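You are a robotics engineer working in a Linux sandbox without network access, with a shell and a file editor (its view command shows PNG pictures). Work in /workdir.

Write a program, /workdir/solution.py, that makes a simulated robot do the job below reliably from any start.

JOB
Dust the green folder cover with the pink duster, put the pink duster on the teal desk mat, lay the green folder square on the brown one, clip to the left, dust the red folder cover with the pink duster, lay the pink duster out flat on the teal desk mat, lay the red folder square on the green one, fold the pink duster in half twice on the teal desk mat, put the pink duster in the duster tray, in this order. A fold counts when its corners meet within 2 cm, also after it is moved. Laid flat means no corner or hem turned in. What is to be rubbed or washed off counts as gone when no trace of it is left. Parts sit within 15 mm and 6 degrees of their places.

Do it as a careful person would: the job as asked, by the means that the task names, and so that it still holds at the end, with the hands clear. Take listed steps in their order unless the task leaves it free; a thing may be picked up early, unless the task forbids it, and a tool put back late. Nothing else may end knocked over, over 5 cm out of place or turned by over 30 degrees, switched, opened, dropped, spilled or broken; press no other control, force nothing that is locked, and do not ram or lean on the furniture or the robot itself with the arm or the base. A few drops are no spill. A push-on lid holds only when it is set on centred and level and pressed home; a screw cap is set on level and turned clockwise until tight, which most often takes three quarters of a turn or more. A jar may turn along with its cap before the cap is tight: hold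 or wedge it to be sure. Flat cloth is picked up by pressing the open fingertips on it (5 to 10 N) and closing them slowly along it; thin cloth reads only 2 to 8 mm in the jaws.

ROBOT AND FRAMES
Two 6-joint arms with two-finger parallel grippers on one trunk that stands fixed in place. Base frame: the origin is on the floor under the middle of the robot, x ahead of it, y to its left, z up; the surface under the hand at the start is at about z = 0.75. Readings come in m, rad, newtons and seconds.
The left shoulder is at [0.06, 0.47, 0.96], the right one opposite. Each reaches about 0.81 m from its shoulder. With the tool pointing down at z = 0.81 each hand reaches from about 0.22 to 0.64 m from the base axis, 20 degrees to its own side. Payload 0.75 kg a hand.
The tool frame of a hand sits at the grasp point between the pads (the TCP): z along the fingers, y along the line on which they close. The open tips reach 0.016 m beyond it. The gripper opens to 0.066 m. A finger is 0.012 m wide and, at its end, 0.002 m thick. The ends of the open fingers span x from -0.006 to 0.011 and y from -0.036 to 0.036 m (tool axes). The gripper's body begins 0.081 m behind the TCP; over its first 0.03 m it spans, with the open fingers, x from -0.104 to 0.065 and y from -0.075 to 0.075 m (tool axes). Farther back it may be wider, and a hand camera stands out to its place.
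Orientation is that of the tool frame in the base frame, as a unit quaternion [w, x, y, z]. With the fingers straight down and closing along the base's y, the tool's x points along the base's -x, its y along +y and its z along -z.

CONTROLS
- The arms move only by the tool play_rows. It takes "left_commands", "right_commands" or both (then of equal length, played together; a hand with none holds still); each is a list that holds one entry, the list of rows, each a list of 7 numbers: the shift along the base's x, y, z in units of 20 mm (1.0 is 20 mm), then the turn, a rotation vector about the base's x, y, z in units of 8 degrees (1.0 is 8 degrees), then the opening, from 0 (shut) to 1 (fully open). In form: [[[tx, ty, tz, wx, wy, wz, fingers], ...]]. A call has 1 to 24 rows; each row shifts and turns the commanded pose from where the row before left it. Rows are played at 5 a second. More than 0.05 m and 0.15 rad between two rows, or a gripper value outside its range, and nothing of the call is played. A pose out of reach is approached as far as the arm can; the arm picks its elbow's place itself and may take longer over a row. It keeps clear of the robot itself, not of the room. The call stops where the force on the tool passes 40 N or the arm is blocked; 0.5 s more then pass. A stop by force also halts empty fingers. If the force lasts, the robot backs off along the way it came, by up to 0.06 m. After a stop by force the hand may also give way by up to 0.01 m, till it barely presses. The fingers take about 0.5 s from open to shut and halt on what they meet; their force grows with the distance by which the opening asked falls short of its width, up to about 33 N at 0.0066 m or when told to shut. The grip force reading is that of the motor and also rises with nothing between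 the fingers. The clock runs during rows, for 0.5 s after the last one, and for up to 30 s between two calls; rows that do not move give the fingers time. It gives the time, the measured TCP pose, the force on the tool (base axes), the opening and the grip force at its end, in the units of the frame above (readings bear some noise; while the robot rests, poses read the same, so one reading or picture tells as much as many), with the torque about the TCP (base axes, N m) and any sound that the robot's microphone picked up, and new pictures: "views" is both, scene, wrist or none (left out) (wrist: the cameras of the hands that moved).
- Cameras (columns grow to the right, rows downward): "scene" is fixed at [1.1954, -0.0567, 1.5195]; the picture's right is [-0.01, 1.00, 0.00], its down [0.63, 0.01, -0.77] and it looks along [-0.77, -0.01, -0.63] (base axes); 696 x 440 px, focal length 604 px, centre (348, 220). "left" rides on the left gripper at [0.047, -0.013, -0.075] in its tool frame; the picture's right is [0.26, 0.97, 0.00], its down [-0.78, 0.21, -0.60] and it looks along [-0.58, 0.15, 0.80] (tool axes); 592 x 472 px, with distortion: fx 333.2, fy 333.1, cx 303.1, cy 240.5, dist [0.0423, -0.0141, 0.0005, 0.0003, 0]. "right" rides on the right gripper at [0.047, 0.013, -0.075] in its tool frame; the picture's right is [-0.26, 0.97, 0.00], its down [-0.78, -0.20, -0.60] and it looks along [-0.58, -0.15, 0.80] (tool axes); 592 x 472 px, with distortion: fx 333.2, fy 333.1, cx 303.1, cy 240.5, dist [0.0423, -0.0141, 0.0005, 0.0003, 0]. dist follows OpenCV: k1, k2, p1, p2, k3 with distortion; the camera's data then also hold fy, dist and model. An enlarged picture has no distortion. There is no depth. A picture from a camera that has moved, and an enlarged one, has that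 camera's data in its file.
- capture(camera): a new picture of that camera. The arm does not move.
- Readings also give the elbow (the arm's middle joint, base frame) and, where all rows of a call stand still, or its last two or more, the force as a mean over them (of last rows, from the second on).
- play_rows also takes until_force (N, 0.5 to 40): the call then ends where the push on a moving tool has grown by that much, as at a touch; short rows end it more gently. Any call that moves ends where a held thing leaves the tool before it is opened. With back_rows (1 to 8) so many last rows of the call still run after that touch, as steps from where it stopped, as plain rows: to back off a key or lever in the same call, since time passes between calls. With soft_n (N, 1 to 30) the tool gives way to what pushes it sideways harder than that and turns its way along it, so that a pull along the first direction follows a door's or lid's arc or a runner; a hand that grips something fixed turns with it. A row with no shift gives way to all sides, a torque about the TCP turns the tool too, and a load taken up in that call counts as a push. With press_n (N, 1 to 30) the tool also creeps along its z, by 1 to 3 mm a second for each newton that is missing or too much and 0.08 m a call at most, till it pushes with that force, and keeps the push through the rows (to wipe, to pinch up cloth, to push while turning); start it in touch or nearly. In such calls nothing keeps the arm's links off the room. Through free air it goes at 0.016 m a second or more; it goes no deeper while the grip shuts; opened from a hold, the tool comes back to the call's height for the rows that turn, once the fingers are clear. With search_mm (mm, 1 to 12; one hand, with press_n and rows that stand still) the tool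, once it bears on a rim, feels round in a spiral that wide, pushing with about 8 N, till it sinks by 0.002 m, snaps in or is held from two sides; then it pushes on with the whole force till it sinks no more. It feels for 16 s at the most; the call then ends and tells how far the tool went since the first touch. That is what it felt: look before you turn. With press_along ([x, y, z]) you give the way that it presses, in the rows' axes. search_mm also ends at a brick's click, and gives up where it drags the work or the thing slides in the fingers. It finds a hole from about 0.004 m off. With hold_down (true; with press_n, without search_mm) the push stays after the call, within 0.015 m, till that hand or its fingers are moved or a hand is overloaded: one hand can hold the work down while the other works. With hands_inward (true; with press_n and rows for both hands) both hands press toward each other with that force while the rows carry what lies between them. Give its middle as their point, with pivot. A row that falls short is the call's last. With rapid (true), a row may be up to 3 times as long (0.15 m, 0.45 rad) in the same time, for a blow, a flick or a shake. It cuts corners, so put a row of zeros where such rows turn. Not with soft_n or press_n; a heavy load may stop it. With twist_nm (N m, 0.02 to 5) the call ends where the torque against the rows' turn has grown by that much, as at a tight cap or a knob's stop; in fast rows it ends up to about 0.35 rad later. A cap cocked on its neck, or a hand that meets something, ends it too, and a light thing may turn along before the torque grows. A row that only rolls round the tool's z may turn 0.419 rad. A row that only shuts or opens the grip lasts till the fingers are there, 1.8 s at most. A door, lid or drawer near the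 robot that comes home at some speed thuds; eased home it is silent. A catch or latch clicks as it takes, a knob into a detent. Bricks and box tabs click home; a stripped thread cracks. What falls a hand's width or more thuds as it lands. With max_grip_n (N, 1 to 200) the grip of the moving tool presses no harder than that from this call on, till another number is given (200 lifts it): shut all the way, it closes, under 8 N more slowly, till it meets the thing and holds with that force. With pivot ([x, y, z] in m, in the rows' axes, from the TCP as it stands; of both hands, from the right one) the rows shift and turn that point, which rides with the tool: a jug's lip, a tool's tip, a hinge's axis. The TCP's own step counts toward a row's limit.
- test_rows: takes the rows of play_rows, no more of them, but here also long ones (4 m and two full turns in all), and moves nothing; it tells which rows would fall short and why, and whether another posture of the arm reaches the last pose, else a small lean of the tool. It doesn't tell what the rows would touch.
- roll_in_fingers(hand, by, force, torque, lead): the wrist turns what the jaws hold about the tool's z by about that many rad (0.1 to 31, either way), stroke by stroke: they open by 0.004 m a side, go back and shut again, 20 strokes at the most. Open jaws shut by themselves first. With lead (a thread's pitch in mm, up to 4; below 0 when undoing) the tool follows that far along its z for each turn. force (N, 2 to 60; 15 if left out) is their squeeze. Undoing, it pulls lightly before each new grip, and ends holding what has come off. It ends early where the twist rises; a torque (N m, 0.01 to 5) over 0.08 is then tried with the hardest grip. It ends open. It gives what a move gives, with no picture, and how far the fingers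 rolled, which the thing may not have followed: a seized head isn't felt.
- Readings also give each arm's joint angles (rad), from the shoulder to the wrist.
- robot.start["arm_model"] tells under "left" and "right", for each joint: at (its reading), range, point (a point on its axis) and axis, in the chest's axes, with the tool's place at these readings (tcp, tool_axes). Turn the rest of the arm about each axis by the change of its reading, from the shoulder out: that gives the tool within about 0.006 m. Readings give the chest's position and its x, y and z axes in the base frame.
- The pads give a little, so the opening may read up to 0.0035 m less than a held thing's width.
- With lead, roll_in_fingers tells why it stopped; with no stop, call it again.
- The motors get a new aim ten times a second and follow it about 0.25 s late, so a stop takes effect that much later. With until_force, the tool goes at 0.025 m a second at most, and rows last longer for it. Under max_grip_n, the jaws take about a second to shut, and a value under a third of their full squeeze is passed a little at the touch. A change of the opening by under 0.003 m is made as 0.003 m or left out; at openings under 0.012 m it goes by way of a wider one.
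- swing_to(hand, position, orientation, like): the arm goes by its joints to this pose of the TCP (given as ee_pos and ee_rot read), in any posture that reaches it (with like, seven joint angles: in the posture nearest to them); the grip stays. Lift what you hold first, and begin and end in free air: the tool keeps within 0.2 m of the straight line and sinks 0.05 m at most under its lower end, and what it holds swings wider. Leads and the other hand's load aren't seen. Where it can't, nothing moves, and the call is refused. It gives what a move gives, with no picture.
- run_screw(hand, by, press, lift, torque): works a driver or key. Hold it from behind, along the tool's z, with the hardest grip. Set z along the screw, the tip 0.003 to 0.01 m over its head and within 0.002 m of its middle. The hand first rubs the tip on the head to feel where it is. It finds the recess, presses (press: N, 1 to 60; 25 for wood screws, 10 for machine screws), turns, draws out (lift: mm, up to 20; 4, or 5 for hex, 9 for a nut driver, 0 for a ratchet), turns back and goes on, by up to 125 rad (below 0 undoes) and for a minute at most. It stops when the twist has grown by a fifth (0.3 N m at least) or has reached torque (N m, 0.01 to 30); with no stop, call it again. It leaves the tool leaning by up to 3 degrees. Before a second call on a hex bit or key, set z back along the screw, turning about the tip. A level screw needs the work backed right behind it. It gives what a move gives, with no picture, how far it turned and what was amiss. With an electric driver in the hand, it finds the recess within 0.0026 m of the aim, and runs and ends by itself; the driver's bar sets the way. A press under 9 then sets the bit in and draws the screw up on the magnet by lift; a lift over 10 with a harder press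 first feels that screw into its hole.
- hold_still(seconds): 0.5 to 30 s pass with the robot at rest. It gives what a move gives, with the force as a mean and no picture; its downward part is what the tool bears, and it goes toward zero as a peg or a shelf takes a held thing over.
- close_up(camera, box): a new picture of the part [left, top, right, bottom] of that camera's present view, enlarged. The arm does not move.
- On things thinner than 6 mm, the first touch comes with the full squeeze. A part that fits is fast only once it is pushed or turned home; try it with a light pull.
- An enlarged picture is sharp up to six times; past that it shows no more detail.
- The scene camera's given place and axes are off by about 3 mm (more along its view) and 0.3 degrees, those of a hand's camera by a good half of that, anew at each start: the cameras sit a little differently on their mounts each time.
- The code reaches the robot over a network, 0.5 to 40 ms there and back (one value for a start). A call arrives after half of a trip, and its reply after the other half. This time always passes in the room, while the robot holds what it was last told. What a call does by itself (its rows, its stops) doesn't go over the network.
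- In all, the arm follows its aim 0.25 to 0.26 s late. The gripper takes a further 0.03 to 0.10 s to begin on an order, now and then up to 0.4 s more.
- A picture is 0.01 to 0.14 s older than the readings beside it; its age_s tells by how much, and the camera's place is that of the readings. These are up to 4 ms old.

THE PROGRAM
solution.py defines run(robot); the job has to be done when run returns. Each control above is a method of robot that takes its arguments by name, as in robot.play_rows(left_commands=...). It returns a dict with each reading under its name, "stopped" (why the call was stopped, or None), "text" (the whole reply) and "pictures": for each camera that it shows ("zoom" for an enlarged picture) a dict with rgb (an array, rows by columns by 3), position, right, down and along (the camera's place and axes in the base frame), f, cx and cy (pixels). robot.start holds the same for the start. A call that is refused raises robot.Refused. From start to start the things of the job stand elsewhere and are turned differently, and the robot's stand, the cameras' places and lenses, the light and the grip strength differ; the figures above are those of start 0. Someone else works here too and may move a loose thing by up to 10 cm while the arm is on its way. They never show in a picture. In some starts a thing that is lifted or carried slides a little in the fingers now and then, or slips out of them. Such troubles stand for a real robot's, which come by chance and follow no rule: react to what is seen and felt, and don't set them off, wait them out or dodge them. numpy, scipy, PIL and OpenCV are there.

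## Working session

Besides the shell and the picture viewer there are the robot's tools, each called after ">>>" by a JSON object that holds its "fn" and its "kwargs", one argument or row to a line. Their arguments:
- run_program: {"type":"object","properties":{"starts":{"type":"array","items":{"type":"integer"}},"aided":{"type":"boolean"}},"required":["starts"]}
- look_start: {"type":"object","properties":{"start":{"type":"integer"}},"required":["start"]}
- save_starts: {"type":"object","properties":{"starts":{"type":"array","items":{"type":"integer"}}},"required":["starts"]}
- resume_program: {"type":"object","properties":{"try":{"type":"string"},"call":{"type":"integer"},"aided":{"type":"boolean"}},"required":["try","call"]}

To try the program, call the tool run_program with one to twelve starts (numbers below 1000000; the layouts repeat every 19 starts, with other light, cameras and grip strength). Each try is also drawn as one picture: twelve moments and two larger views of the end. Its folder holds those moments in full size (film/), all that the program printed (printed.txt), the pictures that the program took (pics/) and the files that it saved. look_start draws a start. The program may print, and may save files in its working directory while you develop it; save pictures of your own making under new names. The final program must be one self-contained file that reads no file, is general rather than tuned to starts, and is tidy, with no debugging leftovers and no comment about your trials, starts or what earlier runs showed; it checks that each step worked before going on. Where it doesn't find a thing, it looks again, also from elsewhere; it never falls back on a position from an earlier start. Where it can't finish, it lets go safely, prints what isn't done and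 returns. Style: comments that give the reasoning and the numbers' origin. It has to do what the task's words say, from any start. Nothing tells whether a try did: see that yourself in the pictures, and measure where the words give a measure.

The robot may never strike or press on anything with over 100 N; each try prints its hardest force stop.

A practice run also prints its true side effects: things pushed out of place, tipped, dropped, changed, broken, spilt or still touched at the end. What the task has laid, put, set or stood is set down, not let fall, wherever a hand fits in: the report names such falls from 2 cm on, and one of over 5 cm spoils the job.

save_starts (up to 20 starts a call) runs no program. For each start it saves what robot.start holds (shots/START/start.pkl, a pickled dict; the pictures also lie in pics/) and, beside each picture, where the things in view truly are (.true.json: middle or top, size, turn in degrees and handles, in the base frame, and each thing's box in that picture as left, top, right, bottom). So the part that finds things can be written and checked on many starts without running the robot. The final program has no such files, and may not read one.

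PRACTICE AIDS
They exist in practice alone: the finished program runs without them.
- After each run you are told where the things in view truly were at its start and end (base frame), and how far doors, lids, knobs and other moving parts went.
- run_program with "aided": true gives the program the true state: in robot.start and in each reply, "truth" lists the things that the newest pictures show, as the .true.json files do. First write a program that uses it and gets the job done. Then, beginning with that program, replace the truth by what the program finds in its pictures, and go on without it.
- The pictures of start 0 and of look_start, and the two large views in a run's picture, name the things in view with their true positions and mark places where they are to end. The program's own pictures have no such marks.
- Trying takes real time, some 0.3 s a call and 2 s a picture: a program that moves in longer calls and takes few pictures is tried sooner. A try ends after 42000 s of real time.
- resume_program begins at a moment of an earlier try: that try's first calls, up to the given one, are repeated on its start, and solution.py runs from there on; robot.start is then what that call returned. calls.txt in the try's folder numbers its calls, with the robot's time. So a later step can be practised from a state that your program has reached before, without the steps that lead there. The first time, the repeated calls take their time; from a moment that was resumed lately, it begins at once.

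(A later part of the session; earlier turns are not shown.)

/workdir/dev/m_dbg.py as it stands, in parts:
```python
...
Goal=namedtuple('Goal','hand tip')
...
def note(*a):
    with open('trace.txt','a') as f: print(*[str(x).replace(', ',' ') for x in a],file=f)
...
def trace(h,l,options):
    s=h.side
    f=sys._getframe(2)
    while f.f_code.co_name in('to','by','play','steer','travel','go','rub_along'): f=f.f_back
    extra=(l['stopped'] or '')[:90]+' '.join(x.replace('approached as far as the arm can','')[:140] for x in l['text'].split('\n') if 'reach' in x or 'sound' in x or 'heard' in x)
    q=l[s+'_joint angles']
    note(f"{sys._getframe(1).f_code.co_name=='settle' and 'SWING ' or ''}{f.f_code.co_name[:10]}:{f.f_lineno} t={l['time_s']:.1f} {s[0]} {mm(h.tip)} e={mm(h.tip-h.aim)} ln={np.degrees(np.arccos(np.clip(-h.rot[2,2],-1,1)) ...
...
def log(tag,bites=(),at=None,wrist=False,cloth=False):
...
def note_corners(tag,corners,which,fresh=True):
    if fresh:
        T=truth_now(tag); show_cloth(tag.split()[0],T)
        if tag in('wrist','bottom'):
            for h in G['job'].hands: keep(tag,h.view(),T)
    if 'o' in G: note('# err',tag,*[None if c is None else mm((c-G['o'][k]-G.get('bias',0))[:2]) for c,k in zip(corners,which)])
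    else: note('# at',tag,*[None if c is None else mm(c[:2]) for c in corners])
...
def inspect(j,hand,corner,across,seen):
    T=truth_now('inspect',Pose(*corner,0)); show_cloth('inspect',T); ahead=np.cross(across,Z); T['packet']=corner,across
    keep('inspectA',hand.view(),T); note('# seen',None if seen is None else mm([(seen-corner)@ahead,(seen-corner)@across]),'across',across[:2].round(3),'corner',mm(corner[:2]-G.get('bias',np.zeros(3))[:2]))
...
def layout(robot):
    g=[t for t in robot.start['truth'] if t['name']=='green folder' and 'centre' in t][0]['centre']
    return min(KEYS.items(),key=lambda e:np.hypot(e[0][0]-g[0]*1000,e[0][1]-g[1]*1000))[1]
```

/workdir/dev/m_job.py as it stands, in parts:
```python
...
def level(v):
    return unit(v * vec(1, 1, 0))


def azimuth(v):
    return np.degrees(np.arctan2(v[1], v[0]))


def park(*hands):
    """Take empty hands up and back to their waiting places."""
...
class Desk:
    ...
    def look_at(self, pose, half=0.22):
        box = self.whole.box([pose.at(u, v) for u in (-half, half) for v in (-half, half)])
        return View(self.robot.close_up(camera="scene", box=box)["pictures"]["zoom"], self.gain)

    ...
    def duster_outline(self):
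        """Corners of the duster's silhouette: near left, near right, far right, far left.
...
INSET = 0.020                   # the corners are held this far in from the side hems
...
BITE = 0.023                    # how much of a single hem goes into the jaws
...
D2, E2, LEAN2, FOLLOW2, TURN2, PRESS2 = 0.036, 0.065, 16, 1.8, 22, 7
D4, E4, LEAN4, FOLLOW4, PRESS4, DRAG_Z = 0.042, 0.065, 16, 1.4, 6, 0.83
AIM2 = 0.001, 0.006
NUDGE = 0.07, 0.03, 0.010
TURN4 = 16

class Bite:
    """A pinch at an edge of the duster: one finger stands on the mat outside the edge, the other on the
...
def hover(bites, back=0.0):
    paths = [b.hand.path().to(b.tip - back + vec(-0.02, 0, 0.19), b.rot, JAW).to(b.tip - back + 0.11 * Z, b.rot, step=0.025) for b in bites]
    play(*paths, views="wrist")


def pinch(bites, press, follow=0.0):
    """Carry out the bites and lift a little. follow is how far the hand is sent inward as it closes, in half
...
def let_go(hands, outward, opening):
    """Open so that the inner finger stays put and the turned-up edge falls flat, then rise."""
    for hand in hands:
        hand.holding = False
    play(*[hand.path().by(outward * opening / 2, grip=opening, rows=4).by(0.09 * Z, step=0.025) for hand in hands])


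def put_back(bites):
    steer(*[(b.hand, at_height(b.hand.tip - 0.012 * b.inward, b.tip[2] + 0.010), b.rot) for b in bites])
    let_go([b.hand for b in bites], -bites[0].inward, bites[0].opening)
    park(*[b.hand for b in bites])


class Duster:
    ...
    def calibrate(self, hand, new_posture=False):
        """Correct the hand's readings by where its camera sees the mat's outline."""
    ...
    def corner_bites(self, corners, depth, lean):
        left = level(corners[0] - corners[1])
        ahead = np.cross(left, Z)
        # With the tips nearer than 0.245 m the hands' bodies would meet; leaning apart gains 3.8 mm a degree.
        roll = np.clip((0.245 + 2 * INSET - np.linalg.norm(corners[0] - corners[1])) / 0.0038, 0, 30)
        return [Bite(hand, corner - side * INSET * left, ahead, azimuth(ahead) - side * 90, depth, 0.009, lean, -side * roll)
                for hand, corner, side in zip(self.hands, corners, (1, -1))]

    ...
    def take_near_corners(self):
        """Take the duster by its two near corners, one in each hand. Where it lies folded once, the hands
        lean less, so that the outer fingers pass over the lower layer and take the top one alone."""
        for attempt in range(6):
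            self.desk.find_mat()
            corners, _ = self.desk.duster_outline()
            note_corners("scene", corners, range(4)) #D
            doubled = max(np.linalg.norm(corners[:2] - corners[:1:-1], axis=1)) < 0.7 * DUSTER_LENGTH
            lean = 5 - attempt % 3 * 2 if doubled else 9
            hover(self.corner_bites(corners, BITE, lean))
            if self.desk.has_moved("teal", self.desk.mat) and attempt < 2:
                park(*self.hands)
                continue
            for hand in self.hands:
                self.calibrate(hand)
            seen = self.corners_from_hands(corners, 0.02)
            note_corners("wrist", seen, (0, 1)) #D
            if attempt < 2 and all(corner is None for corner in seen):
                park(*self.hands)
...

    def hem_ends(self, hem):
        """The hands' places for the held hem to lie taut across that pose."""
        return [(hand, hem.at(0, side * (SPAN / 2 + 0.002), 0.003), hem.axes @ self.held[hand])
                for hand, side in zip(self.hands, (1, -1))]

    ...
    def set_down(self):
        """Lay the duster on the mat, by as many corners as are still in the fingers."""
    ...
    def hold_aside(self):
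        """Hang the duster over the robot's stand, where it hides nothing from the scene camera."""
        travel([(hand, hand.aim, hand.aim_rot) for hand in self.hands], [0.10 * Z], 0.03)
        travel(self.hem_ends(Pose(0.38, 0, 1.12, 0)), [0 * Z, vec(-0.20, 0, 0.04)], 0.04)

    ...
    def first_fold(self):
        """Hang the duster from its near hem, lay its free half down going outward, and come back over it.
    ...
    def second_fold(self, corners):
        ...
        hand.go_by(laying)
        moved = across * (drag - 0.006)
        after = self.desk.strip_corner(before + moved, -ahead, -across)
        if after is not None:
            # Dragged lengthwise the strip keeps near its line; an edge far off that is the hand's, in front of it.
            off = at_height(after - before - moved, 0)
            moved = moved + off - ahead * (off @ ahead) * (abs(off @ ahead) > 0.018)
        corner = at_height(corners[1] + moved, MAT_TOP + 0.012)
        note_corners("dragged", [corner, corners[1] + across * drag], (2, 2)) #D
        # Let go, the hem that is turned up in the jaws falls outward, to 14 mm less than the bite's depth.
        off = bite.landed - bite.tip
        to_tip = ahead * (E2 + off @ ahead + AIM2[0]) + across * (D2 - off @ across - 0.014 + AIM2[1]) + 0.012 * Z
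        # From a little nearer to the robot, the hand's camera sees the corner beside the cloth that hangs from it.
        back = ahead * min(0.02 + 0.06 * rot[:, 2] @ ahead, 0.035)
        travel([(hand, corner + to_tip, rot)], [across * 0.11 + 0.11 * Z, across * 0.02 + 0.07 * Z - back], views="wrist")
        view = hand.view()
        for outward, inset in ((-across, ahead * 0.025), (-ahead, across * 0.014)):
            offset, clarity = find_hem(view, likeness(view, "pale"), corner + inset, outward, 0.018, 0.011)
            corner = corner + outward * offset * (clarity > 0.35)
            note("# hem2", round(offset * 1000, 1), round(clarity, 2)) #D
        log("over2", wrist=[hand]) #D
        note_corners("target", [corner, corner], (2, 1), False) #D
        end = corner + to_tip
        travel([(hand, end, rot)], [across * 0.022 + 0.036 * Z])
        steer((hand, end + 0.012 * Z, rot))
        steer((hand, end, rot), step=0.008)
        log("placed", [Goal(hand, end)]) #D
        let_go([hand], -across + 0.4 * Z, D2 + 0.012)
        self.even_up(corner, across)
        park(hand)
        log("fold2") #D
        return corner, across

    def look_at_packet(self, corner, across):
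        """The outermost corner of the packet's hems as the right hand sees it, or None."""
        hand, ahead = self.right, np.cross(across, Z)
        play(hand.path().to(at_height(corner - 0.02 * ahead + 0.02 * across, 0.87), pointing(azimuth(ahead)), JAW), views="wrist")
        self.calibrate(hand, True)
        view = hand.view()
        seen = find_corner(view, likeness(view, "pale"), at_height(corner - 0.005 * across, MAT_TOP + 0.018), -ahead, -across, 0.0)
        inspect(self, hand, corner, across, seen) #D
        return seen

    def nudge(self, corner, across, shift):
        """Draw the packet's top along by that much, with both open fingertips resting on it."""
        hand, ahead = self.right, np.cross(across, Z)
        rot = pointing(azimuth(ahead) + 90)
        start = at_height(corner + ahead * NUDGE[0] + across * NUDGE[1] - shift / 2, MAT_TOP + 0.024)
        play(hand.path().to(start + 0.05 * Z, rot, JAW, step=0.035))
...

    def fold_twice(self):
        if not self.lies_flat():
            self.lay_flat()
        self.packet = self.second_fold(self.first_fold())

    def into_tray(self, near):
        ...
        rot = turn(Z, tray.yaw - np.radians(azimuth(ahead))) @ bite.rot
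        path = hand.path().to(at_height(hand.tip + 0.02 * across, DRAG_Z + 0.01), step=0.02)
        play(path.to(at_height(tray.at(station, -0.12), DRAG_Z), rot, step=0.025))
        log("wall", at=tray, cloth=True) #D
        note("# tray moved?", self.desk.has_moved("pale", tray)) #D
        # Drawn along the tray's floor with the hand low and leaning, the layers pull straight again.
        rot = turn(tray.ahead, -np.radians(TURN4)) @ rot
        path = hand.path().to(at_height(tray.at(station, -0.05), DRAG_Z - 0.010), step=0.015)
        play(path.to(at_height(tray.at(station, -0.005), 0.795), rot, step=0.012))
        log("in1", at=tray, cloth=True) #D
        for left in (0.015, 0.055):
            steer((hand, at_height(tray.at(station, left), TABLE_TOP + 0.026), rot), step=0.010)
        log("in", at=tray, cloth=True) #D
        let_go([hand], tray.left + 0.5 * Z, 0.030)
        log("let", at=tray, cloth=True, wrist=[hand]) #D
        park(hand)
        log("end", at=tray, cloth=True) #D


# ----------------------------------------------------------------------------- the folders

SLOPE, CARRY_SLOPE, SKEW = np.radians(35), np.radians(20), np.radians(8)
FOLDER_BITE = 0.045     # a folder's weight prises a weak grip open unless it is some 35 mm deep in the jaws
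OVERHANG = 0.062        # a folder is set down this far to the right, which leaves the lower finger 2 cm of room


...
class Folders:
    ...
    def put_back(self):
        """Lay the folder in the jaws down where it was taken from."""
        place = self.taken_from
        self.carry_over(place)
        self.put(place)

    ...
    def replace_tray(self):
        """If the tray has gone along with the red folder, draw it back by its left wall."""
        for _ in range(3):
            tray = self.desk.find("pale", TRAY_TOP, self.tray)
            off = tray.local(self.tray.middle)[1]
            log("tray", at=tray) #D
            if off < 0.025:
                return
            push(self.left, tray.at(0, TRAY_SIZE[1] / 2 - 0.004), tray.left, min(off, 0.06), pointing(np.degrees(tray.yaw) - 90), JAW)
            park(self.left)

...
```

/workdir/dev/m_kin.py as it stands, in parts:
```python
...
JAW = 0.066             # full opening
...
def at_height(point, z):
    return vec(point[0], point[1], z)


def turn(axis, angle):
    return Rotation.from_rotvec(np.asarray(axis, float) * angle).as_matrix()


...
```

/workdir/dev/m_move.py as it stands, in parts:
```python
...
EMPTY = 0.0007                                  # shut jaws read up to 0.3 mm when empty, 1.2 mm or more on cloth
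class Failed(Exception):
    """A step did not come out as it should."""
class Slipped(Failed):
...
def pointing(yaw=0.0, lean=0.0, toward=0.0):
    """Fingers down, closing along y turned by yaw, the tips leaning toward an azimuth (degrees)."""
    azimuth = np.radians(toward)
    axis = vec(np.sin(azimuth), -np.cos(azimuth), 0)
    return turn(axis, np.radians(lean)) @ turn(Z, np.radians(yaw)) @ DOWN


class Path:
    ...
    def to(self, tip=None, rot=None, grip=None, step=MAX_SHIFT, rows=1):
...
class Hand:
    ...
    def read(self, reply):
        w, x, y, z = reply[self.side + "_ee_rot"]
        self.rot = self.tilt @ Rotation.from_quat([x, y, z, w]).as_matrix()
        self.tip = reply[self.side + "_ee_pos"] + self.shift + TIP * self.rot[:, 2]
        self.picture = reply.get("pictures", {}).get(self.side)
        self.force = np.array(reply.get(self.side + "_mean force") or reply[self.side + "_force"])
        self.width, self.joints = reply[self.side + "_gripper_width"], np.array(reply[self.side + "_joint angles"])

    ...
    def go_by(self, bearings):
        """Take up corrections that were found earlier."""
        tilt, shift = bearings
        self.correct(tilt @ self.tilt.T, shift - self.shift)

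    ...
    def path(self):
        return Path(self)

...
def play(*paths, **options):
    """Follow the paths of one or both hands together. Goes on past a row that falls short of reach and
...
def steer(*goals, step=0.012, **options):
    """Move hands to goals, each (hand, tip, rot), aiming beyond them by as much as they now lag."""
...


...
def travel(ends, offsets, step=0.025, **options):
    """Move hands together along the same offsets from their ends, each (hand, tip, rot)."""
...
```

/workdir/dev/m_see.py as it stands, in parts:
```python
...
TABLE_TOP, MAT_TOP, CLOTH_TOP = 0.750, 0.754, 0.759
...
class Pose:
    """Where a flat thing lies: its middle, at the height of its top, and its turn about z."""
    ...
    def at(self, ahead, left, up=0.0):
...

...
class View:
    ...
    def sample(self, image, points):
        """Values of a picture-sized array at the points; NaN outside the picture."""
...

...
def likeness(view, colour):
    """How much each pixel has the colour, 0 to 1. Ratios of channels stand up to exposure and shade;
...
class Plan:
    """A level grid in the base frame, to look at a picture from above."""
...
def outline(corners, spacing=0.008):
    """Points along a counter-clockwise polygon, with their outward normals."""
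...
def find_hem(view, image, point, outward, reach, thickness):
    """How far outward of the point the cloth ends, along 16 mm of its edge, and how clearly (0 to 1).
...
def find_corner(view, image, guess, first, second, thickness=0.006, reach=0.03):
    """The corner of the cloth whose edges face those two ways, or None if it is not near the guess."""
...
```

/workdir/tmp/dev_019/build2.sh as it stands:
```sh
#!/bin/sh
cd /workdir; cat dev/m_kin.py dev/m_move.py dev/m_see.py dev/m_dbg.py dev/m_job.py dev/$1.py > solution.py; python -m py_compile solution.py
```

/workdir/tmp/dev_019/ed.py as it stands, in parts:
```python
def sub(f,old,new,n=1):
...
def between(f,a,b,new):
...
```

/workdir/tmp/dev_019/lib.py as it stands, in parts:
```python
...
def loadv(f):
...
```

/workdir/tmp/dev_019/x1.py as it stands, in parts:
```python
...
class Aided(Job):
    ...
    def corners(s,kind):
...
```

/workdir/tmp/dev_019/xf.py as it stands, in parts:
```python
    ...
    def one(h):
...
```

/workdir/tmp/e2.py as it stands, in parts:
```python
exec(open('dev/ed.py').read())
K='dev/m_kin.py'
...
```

```bash
cd /workdir && cat > tmp/w1.py <<'E'
exec(open('/workdir/dev/lib.py').read())
import re
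for f in sorted(glob.glob('runs/0[12][92]_*/v*inspectA*.png')):
    v,d=loadv(f); T=d['truth']; corner,across=T['packet']; ahead=np.cross(across,Z)
    if 'pink duster' not in T: continue
    t=open(f.rsplit('/',1)[0]+'/trace.txt').read(); bias=np.array(re.search(r'# bias \[(.*)\]',t)[1].split(),float)/1000
    o=np.array(T['pink duster']['own_corners'])+bias; L=lambda p:np.array([(p-corner)@ahead,(p-corner)@across])*1000
    pale=likeness(v,'pale'); white=pale-likeness(v,'pink')
    s=find_corner(v,pale,at_height(corner-.005*across,MAT_TOP+.018),-ahead,-across,0.0)
    w=find_corner(v,white,at_height(corner,MAT_TOP+.018),-ahead,-across,0.0)
    top=np.minimum(L(o[0]),L(o[3])); g=max(np.linalg.norm((a-b)[:2]) for a in o for b in o)*1000
    print(f[5:8],f[14:18],'gap %2.0f'%g,'top',top.round(),'bot',np.minimum(L(o[1]),L(o[2])).round(),'sil',None if s is None else L(s).round(),'white',None if w is None else L(w).round())
E
python tmp/w1.py
```

```text
019 4009 gap 12 top [-9. -6.] bot [-3. -0.] sil [-7. -7.] white [-7. -7.]
019 4011 gap 17 top [ 1. -3.] bot [-6.  5.] sil [-9. -2.] white [-2. -2.]
019 4011 gap 16 top [-22.   6.] bot [-19.  14.] sil [-22.   6.] white [-22.   6.]
019 4011 gap 15 top [-20.   5.] bot [-17.  12.] sil [-20.   5.] white [-20.   5.]
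019 4012 gap 20 top [  2. -16.] bot [ 1. -2.] sil [ -3. -15.] white None
019 4012 gap 18 top [ -4. -12.] bot [ 2. -1.] sil [ -7. -11.] white [ -7. -11.]
019 4012 gap 19 top [ -5. -11.] bot [ 2. -1.] sil [ -8. -11.] white [ -8. -11.]
019 4015 gap 18 top [-1. -8.] bot [-2.  4.] sil [-6. -6.] white [-2. -6.]
019 4015 gap 14 top [-5. -4.] bot [-4.  6.] sil [-8. -2.] white [-7. -2.]
019 4015 gap 15 top [-10.  -2.] bot [-5.  6.] sil [-12.  -0.] white [-12.  -0.]
019 4016 gap 21 top [-13.  -5.] bot [-4.  5.] sil [-15.  -5.] white [-15.  -6.]
019 4016 gap 25 top [-20.  -3.] bot [-2.  4.] sil [-24.  -3.] white [-24.  -3.]
019 4016 gap 24 top [-12.  -2.] bot [7. 6.] sil [-16.  -3.] white [-16.  -3.]
019 4017 gap 16 top [ 4. -7.] bot [-1.  2.] sil [-4. -7.] white [ 1. -7.]
019 4017 gap 17 top [-13.  -5.] bot [-1.  2.] sil [-10.  -5.] white [-10.  -5.]
019 4017 gap 14 top [-8. -7.] bot [-1.  1.] sil [-7. -7.] white [-7. -7.]
019 4019 gap 23 top [-8. -9.] bot [1. 2.] sil [-11.  -9.] white None
019 4019 gap 15 top [-7.  3.] bot [1. 4.] sil [-11.   3.] white [-11.   3.]
019 4019 gap 15 top [-11.   6.] bot [1. 5.] sil [-15.   7.] white [-15.   7.]
019 4022 gap 18 top [  1. -10.] bot [-3.  2.] sil [ -2. -10.] white [ -1. -10.]
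019 4022 gap 17 top [-10.  -8.] bot [-5.  3.] sil [-10.  -9.] white [-10.  -9.]
019 4022 gap 17 top [-12.  -7.] bot [-5.  2.] sil [-11.  -8.] white [-11.  -8.]
019 4026 gap 21 top [-15.  -7.] bot [-3.  1.] sil [-15.  -9.] white [-15.  -9.]
019 4026 gap 23 top [-18.  -6.] bot [-2.  2.] sil [-20.  -7.] white [-20.  -7.]
019 4026 gap 23 top [-12.  -6.] bot [3. 2.] sil [-14.  -7.] white None
019 4027 gap 12 top [ 2. -0.] bot [-5.  1.] sil [-8.  0.] white [-0. -0.]
019 4027 gap 11 top [-4.  2.] bot [-8.  4.] sil [-11.   2.] white [-6.  1.]
022 2030 gap 18 top [  7. -16.] bot [ 3. -3.] sil [  5. -16.] white [  6. -16.]
022 3011 gap 12 top [-6.  0.] bot [-1.  2.] sil [-8.  0.] white [-8.  0.]
022 4020 gap 10 top [5. 6.] bot [4. 8.] sil [-6. -2.] white [-4. -1.]
022 4022 gap 13 top [2. 2.] bot [-2.  2.] sil [-6.  2.] white [1. 2.]
022 4023 gap 16 top [  2. -12.] bot [ 1. -1.] sil [ -3. -10.] white [  4. -10.]
022 5001 gap 10 top [-0.  0.] bot [0. 4.] sil [-6.  1.] white [-1.  1.]
022 5003 gap 16 top [-5.  0.] bot [-1.  4.] sil [-7.  1.] white [-7.  1.]
022 5009 gap 11 top [ 5. -1.] bot [-0. -1.] sil [-6. -0.] white [ 4. -0.]
022 5014 gap 10 top [-2.  0.] bot [-1.  4.] sil [-8. -0.] white [-3.  0.]
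022 5015 gap 10 top [3. 3.] bot [-1.  6.] sil [-5.  2.] white [1. 2.]
022 5017 gap 17 top [-12.   3.] bot [-3.  5.] sil [-14.   3.] white [-15.   3.]
022 5018 gap 14 top [-7.  0.] bot [-2.  1.] sil [-9. -0.] white [-9. -0.]
```

```bash
cd /workdir && rm -rf tmp/dev_022 && cp -r dev tmp/dev_022 && cat dev/ed.py && python - <<'E'
exec(open('dev/ed.py').read())
between(J,'''        note_corners("dragged", [corner, corners[1] + across * drag], (2, 2)) #D''','''    def fold_twice(self):''','''        note_corners("dragged", [corner, corners[1] + across * drag], (2, 2)) #D
        for attempt in range(3):
            corner = self.lay_over(bite, corner, across, rot)
            top = self.top_corner(corner, across)
            # Lying true, the corners span 3 by 7.5 mm, as the inner layers stand out.
            gap = np.hypot(abs((top - corner) @ ahead + 0.0015) + 0.003, abs((top - corner) @ across - 0.0025) + 0.0075)
            note("# gap seen", round(gap * 1000)) #D
            if gap < RELAY_AT[attempt]:
                break
            bite = self.retake_top(top, across)
            hand.go_by(laying)
        park(hand)
        log("fold2") #D
        return corner, across

    def lay_over(self, bite, corner, across, rot):
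        """Lay the end in the right hand on the strip's other end; returns where that end's near corner was seen."""
        hand, ahead = self.right, np.cross(across, Z)
        # Let go, the hem that is turned up in the jaws falls outward, to 4 mm less than the bite's depth.
        off = bite.landed - bite.tip
        to_tip = ahead * (E2 + off @ ahead + AIM2[0]) + across * (D2 + off @ bite.inward - 0.014 + AIM2[1]) + 0.012 * Z
        # From a little nearer to the robot, the hand's camera sees the corner beside the cloth that hangs from it.
        back, upright = ahead * min(0.02 + 0.06 * rot[:, 2] @ ahead, 0.035), across * 0.11 + 0.11 * Z
        travel([(hand, corner + to_tip, rot)], [upright, across * 0.02 + 0.07 * Z - back], views="wrist")
        view = hand.view()
        for outward, inset in ((-across, ahead * 0.025), (-ahead, across * 0.014)):
            offset, clarity = find_hem(view, likeness(view, "pale"), corner + inset, outward, 0.018, 0.011)
            corner = corner + outward * offset * (clarity > 0.35)
            note("# hem2", round(offset * 1000, 1), round(clarity, 2)) #D
        log("over2", wrist=[hand]) #D
        note_corners("target", [corner, corner], (2, 1), False) #D
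        end = corner + to_tip
        # That look has skewed the fold, which would later pull the top askew; so the fold is rolled anew.
        travel([(hand, end, rot)], REROLL(across, upright, back) + [across * 0.022 + 0.036 * Z])
        steer((hand, end + 0.012 * Z, rot))
        steer((hand, end, rot), step=0.008)
        log("placed", [Goal(hand, end)]) #D
        let_go([hand], -across + 0.4 * Z, D2 + 0.012)
        return corner

    def top_corner(self, corner, across):
        """The outermost corner of the packet's upper two layers. They end in a white stripe, and the lower two in a pink one."""
        hand, ahead = self.right, np.cross(across, Z)
        for back in (0.02, 0.05):
            play(hand.path().to(at_height(corner - back * ahead + 0.02 * across, 0.85 + back), pointing(azimuth(ahead)), JAW), views="wrist")
            self.calibrate(hand, True)
            view = hand.view()
            pale = likeness(view, "pale")
            # A hem that hangs over is shaded pink by the layers under it, but then it is also the packet's outline.
            for image in (pale - likeness(view, "pink"), pale):
                seen = find_corner(view, image, at_height(corner, MAT_TOP + 0.018), -ahead, -across, 0.0)
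                if seen is not None:
                    inspect(self, hand, corner, across, seen) #D
                    return seen
        raise Failed("the duster's corners do not meet")

    def retake_top(self, top, across):
        """Take the packet's upper two layers by their end again. The more the hand leans,
        the lower its outer finger passes, and the more layers it gathers."""
        hand, ahead, lean = self.right, np.cross(across, Z), LEAN3
        for _ in range(3):
            bite = Bite(hand, top + ahead * (E2 + 0.002) + across * 0.0075, across, azimuth(ahead), D2, 0.0135, lean)
            bite.tip[2] = MAT_TOP + 0.016
            pinch([bite], PRESS3, FOLLOW2)
            if 0.0036 < hand.width < 0.0068:
                hand.holding = True
                return bite
            lean += 3 if hand.width < 0.005 else -3
            steer((hand, at_height(hand.tip - 0.012 * across, MAT_TOP + 0.024), bite.rot))
            let_go([hand], -across + 0.4 * Z, bite.opening)
            top = self.top_corner(top, across)
        raise Failed("the duster's corners do not meet")

''')
sub(J,'''AIM2 = 0.001, 0.006
NUDGE = 0.07, 0.03, 0.010
''','''AIM2 = 0.002, 0.010
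LEAN3, PRESS3, RELAY_AT = 6, 4, (0.018, 0.019, 1)
REROLL = lambda across, upright, back: [upright, across * 0.04 + 0.075 * Z]
''')
sub(J,'''        for left in (0.015, 0.055):''','''        for left in (0.010, 0.046):''')
sub(J,'''        play(path.to(at_height(tray.at(station, -0.005), 0.795), rot, step=0.012))''','''        play(path.to(at_height(tray.at(station, -0.008), 0.795), rot, step=0.012))''')
sub(J,'''        log("let", at=tray, cloth=True, wrist=[hand]) #D
        park(hand)
        log("end", at=tray, cloth=True) #D
''','''        log("let", at=tray, cloth=True, wrist=[hand]) #D
        views = [hand.view()]
        park(hand)
        log("end", at=tray, cloth=True) #D
        # Two thirds of the duster's top are pink; one of the cameras may have it hidden or washed out.
        middle = Plan(Pose(*at_height(tray.at(station, 0), TABLE_TOP + 0.026), tray.yaw), -0.04, 0.04, -0.05, 0.05, 0.004).points
        pink = [np.nan_to_num(view.sample(likeness(view, "pink"), middle)).mean() for view in views + [self.desk.look_at(tray)]]
        note("# pink", np.round(pink, 2)) #D
        if max(pink) < 0.2:
            raise Failed("the duster is not in the tray")
''')
sub(J,'''tray.left, min(off, 0.06), pointing''','''tray.left, min(off - 0.010, 0.06), pointing''')
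sub(J,'''            note_corners("scene", corners, range(4)) #D
''','''            note_corners("scene", corners, range(4)) #D
            if np.linalg.norm(corners[0] - corners[1]) < 0.17:
                self.open_out(corners)
                continue
''')
sub(J,'''    def hem_ends(self, hem):''','''    def open_out(self, corners):
        """The duster lies too bunched for two hands: hang it from the top layer of one corner and lay it down again."""
        hand, ahead = self.right, np.cross(level(corners[0] - corners[1]), Z)
        bite = Bite(hand, corners[1] + INSET * np.cross(Z, ahead), ahead, azimuth(ahead) + 90, BITE + 0.005, 0.009, 2)
        bite.tip[2] += 0.012
        hover([bite])
        self.calibrate(hand)
        pinch([bite], 5)
        if hand.width < EMPTY:
            put_back([bite])
            return
        hand.holding, self.held[hand] = True, turn(Z, -np.radians(azimuth(ahead))) @ bite.rot
        self.set_down()

    def hem_ends(self, hem):''')
E
cat dev/xf.py dev/fake.py | head -80
```

```text
def sub(f,old,new,n=1):
    s=open(f).read(); assert s.count(old)==n,(f,old[:60],s.count(old)); open(f,'w').write(s.replace(old,new))
def between(f,a,b,new):
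    s=open(f).read(); i=s.index(a); j=s.index(b,i) if b else len(s); open(f,'w').write(s[:i]+new+s[j:])
M,J,S,D='dev/m_move.py','dev/m_job.py','dev/m_see.py','dev/m_dbg.py'

def choose(steps,duster,folders):
    def soft(f):
        def g():
            try: f()
            except Failed as e: print('  soft',e); let_go_safely(duster,folders)
        return g
    def sq():
        d=duster.desk; g=d.find('green',GREEN_TOP); keepf,keepp=d.find,d.protrusion; st=Pose(.48,-.425,.778,0); folders.stack_top=st
        L=[(st.at(0,.13),Y,.015),(st.at(0,-.15),-Y,.03),(st.at(-.2,0),-X,.02),(st.at(.2,0),X,.02)]
        d.find=lambda c,h,n=None:n; d.protrusion=lambda c,p:L.pop() if L else keepp(c,p)
        try: folders.square('green','brown')
        finally: d.find,d.protrusion=keepf,keepp
    def one(h):
        duster.take_near_corners(); duster.hold_aside(); h.width=0; h.holding=False; raise Slipped('x')
    steps=dict(steps,a=lambda:one(duster.left),b=lambda:one(duster.right),c=lambda:(globals().update(find_hem=lambda *a:(0.,1.)),setattr(duster.desk.robot,'minw',.005),duster.second_fold([duster.desk.mat.at(-.13,.145),duster.desk.mat.at(-.13,-.145)]),duster.nudge(duster.desk.mat.at(-.13,-.05),Y,.008*X),setattr(duster.desk.robot,'minw',.01)),e=sq,
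      d=lambda:(setattr(duster,'packet',(duster.desk.mat.at(-.13,-.145),Y)),duster.into_tray(folders.tray)))
    steps.pop("put the duster in the tray")
    return {k:soft(f) for k,f in steps.items()}
# dry run of solution.py against a kinematic stand-in, only to catch coding errors and reach problems
import sys,pickle,json,os,glob,numpy as np
from scipy.spatial.transform import Rotation as Ro
sys.path.insert(0,'/workdir'); os.makedirs('/tmp/fake',exist_ok=True); os.chdir('/tmp/fake')
for f in glob.glob('*'): os.remove(f)
class Fake:
    class Refused(Exception): pass
    def __init__(s,n):
        s.start=pickle.load(open(f'/workdir/shots/{n}/start.pkl','rb')); s.start['truth']=sum([json.load(open(f'/workdir/shots/{n}/pics/000_{c}.true.json'))['things'] for c in('scene','left','right')],[])
        s.start['truth']+=[dict(name='duster tray',centre=list(np.array([t for t in s.start['truth'] if t['name']=='green folder' and 'centre' in t][0]['centre'])+[0,.012,0]),yaw=-90,tilt=0)]
        s.r=dict(s.start); s.r.update(stopped=None,text='')
    def play_rows(s,left_commands=None,right_commands=None,**o):
        for h,c in(('left',left_commands),('right',right_commands)):
            if not c: continue
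            assert 1<=len(c[0])<=24; json.dumps(c)
            for row in c[0]:
                row=np.array(row); assert np.isfinite(row).all() and np.linalg.norm(row[:3])<=2.5 and np.linalg.norm(row[3:6])*np.radians(8)<=.15
                s.r[h+'_ee_pos']=list(s.r[h+'_ee_pos']+row[:3]*.02); q=np.array(s.r[h+'_ee_rot'])
                s.r[h+'_ee_rot']=list((Ro.from_rotvec(row[3:6]*np.radians(8))*Ro.from_quat(q[[1,2,3,0]])).as_quat()[[3,0,1,2]]); s.r[h+'_gripper_width']=max(row[6]*.066,getattr(s,"minw",.010))
                check(s,h)
        s.r['time_s']+=.5+.2*len((left_commands or right_commands)[0]); return dict(s.r)
    def swing_to(s,hand,position,orientation,like):
        assert len(like)==7; json.dumps([position,orientation,like]); s.r[hand+'_ee_pos']=position; s.r[hand+'_ee_rot']=orientation; return dict(s.r)
    def capture(s,**k): return dict(s.r)
    def hold_still(s,**k): return dict(s.r)
    def close_up(s,**k): return dict(s.r,pictures={'zoom':s.start['pictures'][k['camera']]})
import solution
def check(s,h):
    q=s.r[h+'_ee_rot']; Rm=Ro.from_quat([q[1],q[2],q[3],q[0]]).as_matrix(); p=np.array(s.r[h+'_ee_pos']); j=solution.inverse(h,p,Rm)
    d=np.linalg.norm(p-solution.HAND*Rm[:,2]-solution.SHOULDER[h]); bad=[i for i in range(6) if not solution.JOINT_LOW[i]+.03<j[i]<solution.JOINT_HIGH[i]-.03]
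    if d>.597 or bad or abs(j[4])<.3:
        f=sys._getframe(); names=[]
        while f: names.append(f.f_code.co_name); f=f.f_back
        k=(h[0],([n for n in names if (hasattr(solution.Duster,n) or hasattr(solution.Folders,n) or n in('push','park','inspect')) and n!='rub_along']+['?'])[0],'far' if d>.597 else str(bad)); s.bad.setdefault(k,(np.round(p,2).tolist(),np.round(j,1).tolist()))
for n in sys.argv[1:]:
    f=Fake(int(n)); f.bad={}; solution.run(f); print(n,'t',round(f.r['time_s'])); [print('   ',k,v) for k,v in f.bad.items()]
```

```bash
cd /workdir && cat > dev/x5.py <<'E'


def choose(steps,duster,folders):
    k=layout(duster.desk.robot); note('# variant',k)
    if k in(1,2,4,5,7,9,13): globals().update(RELAY_AT=(0,.019,1),LEAN3={1:3,5:3,4:9,9:9}.get(k,6))
    def slip(h):
        duster.take_near_corners(); duster.hold_aside(); h.holding=False; play(h.path().to(grip=.04,rows=2).to(rows=6).to(grip=0,rows=2).to(rows=3)); h.holding=True; raise Slipped('test')
    def strip(): duster.first_fold(); raise Failed('test')
    def packet(): duster.fold_twice(); raise Failed('test')
    first=[{10:strip,12:strip,15:lambda:slip(duster.left),16:lambda:slip(duster.right),17:packet}.get(k,duster.fold_twice)]
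    steps['fold the duster twice']=lambda:(first.pop() if first else duster.fold_twice)()
    steps={a:b for a,b in steps.items() if not a.startswith('dust') and a not in('put the duster on the mat','lay the duster out flat')}
    def cal():
        hover(duster.corner_bites(duster.desk.duster_outline()[0],BITE,9)); [duster.calibrate(h) for h in duster.hands]; park(*duster.hands)
    S=list(steps.items()); steps=dict(S[:2]+[('cal',cal)]+S[2:])
    return steps
E
python - <<'E'
exec(open('dev/ed.py').read())
sub('dev/xf.py',"duster.nudge(duster.desk.mat.at(-.13,-.05),Y,.008*X),","duster.retake_top(duster.desk.mat.at(-.13,-.05),Y),duster.open_out([duster.desk.mat.at(-.13,.05),duster.desk.mat.at(-.13,-.05)]),")
E
sh dev/build2.sh xf && python dev/fake.py 11 2>&1 | tail -30; sh dev/build2.sh x5
```

```text
  soft dust is left on the green cover
  soft the duster does not lie flat
  soft the green folder is not on the stack
  soft the red folder was not found
  soft the duster does not lie flat
  soft the red folder was not found
  soft the duster does not lie flat
  soft x
  soft x
Done.
11 t 1956
    ('l', 'into_tray', '[]') ([0.43, -0.17, 0.85], [-1.1, 1.1, 0.9, 0.8, 0.2, -1.7])
    ('l', 'into_tray', '[1]') ([0.45, -0.2, 0.84], [-1.1, 1.2, 0.7, 1.8, 0.1, -2.8])
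    ('l', 'into_tray', '[3]') ([0.45, -0.15, 0.83], [-1.0, 1.0, 1.1, 3.0, 0.3, 2.3])
```

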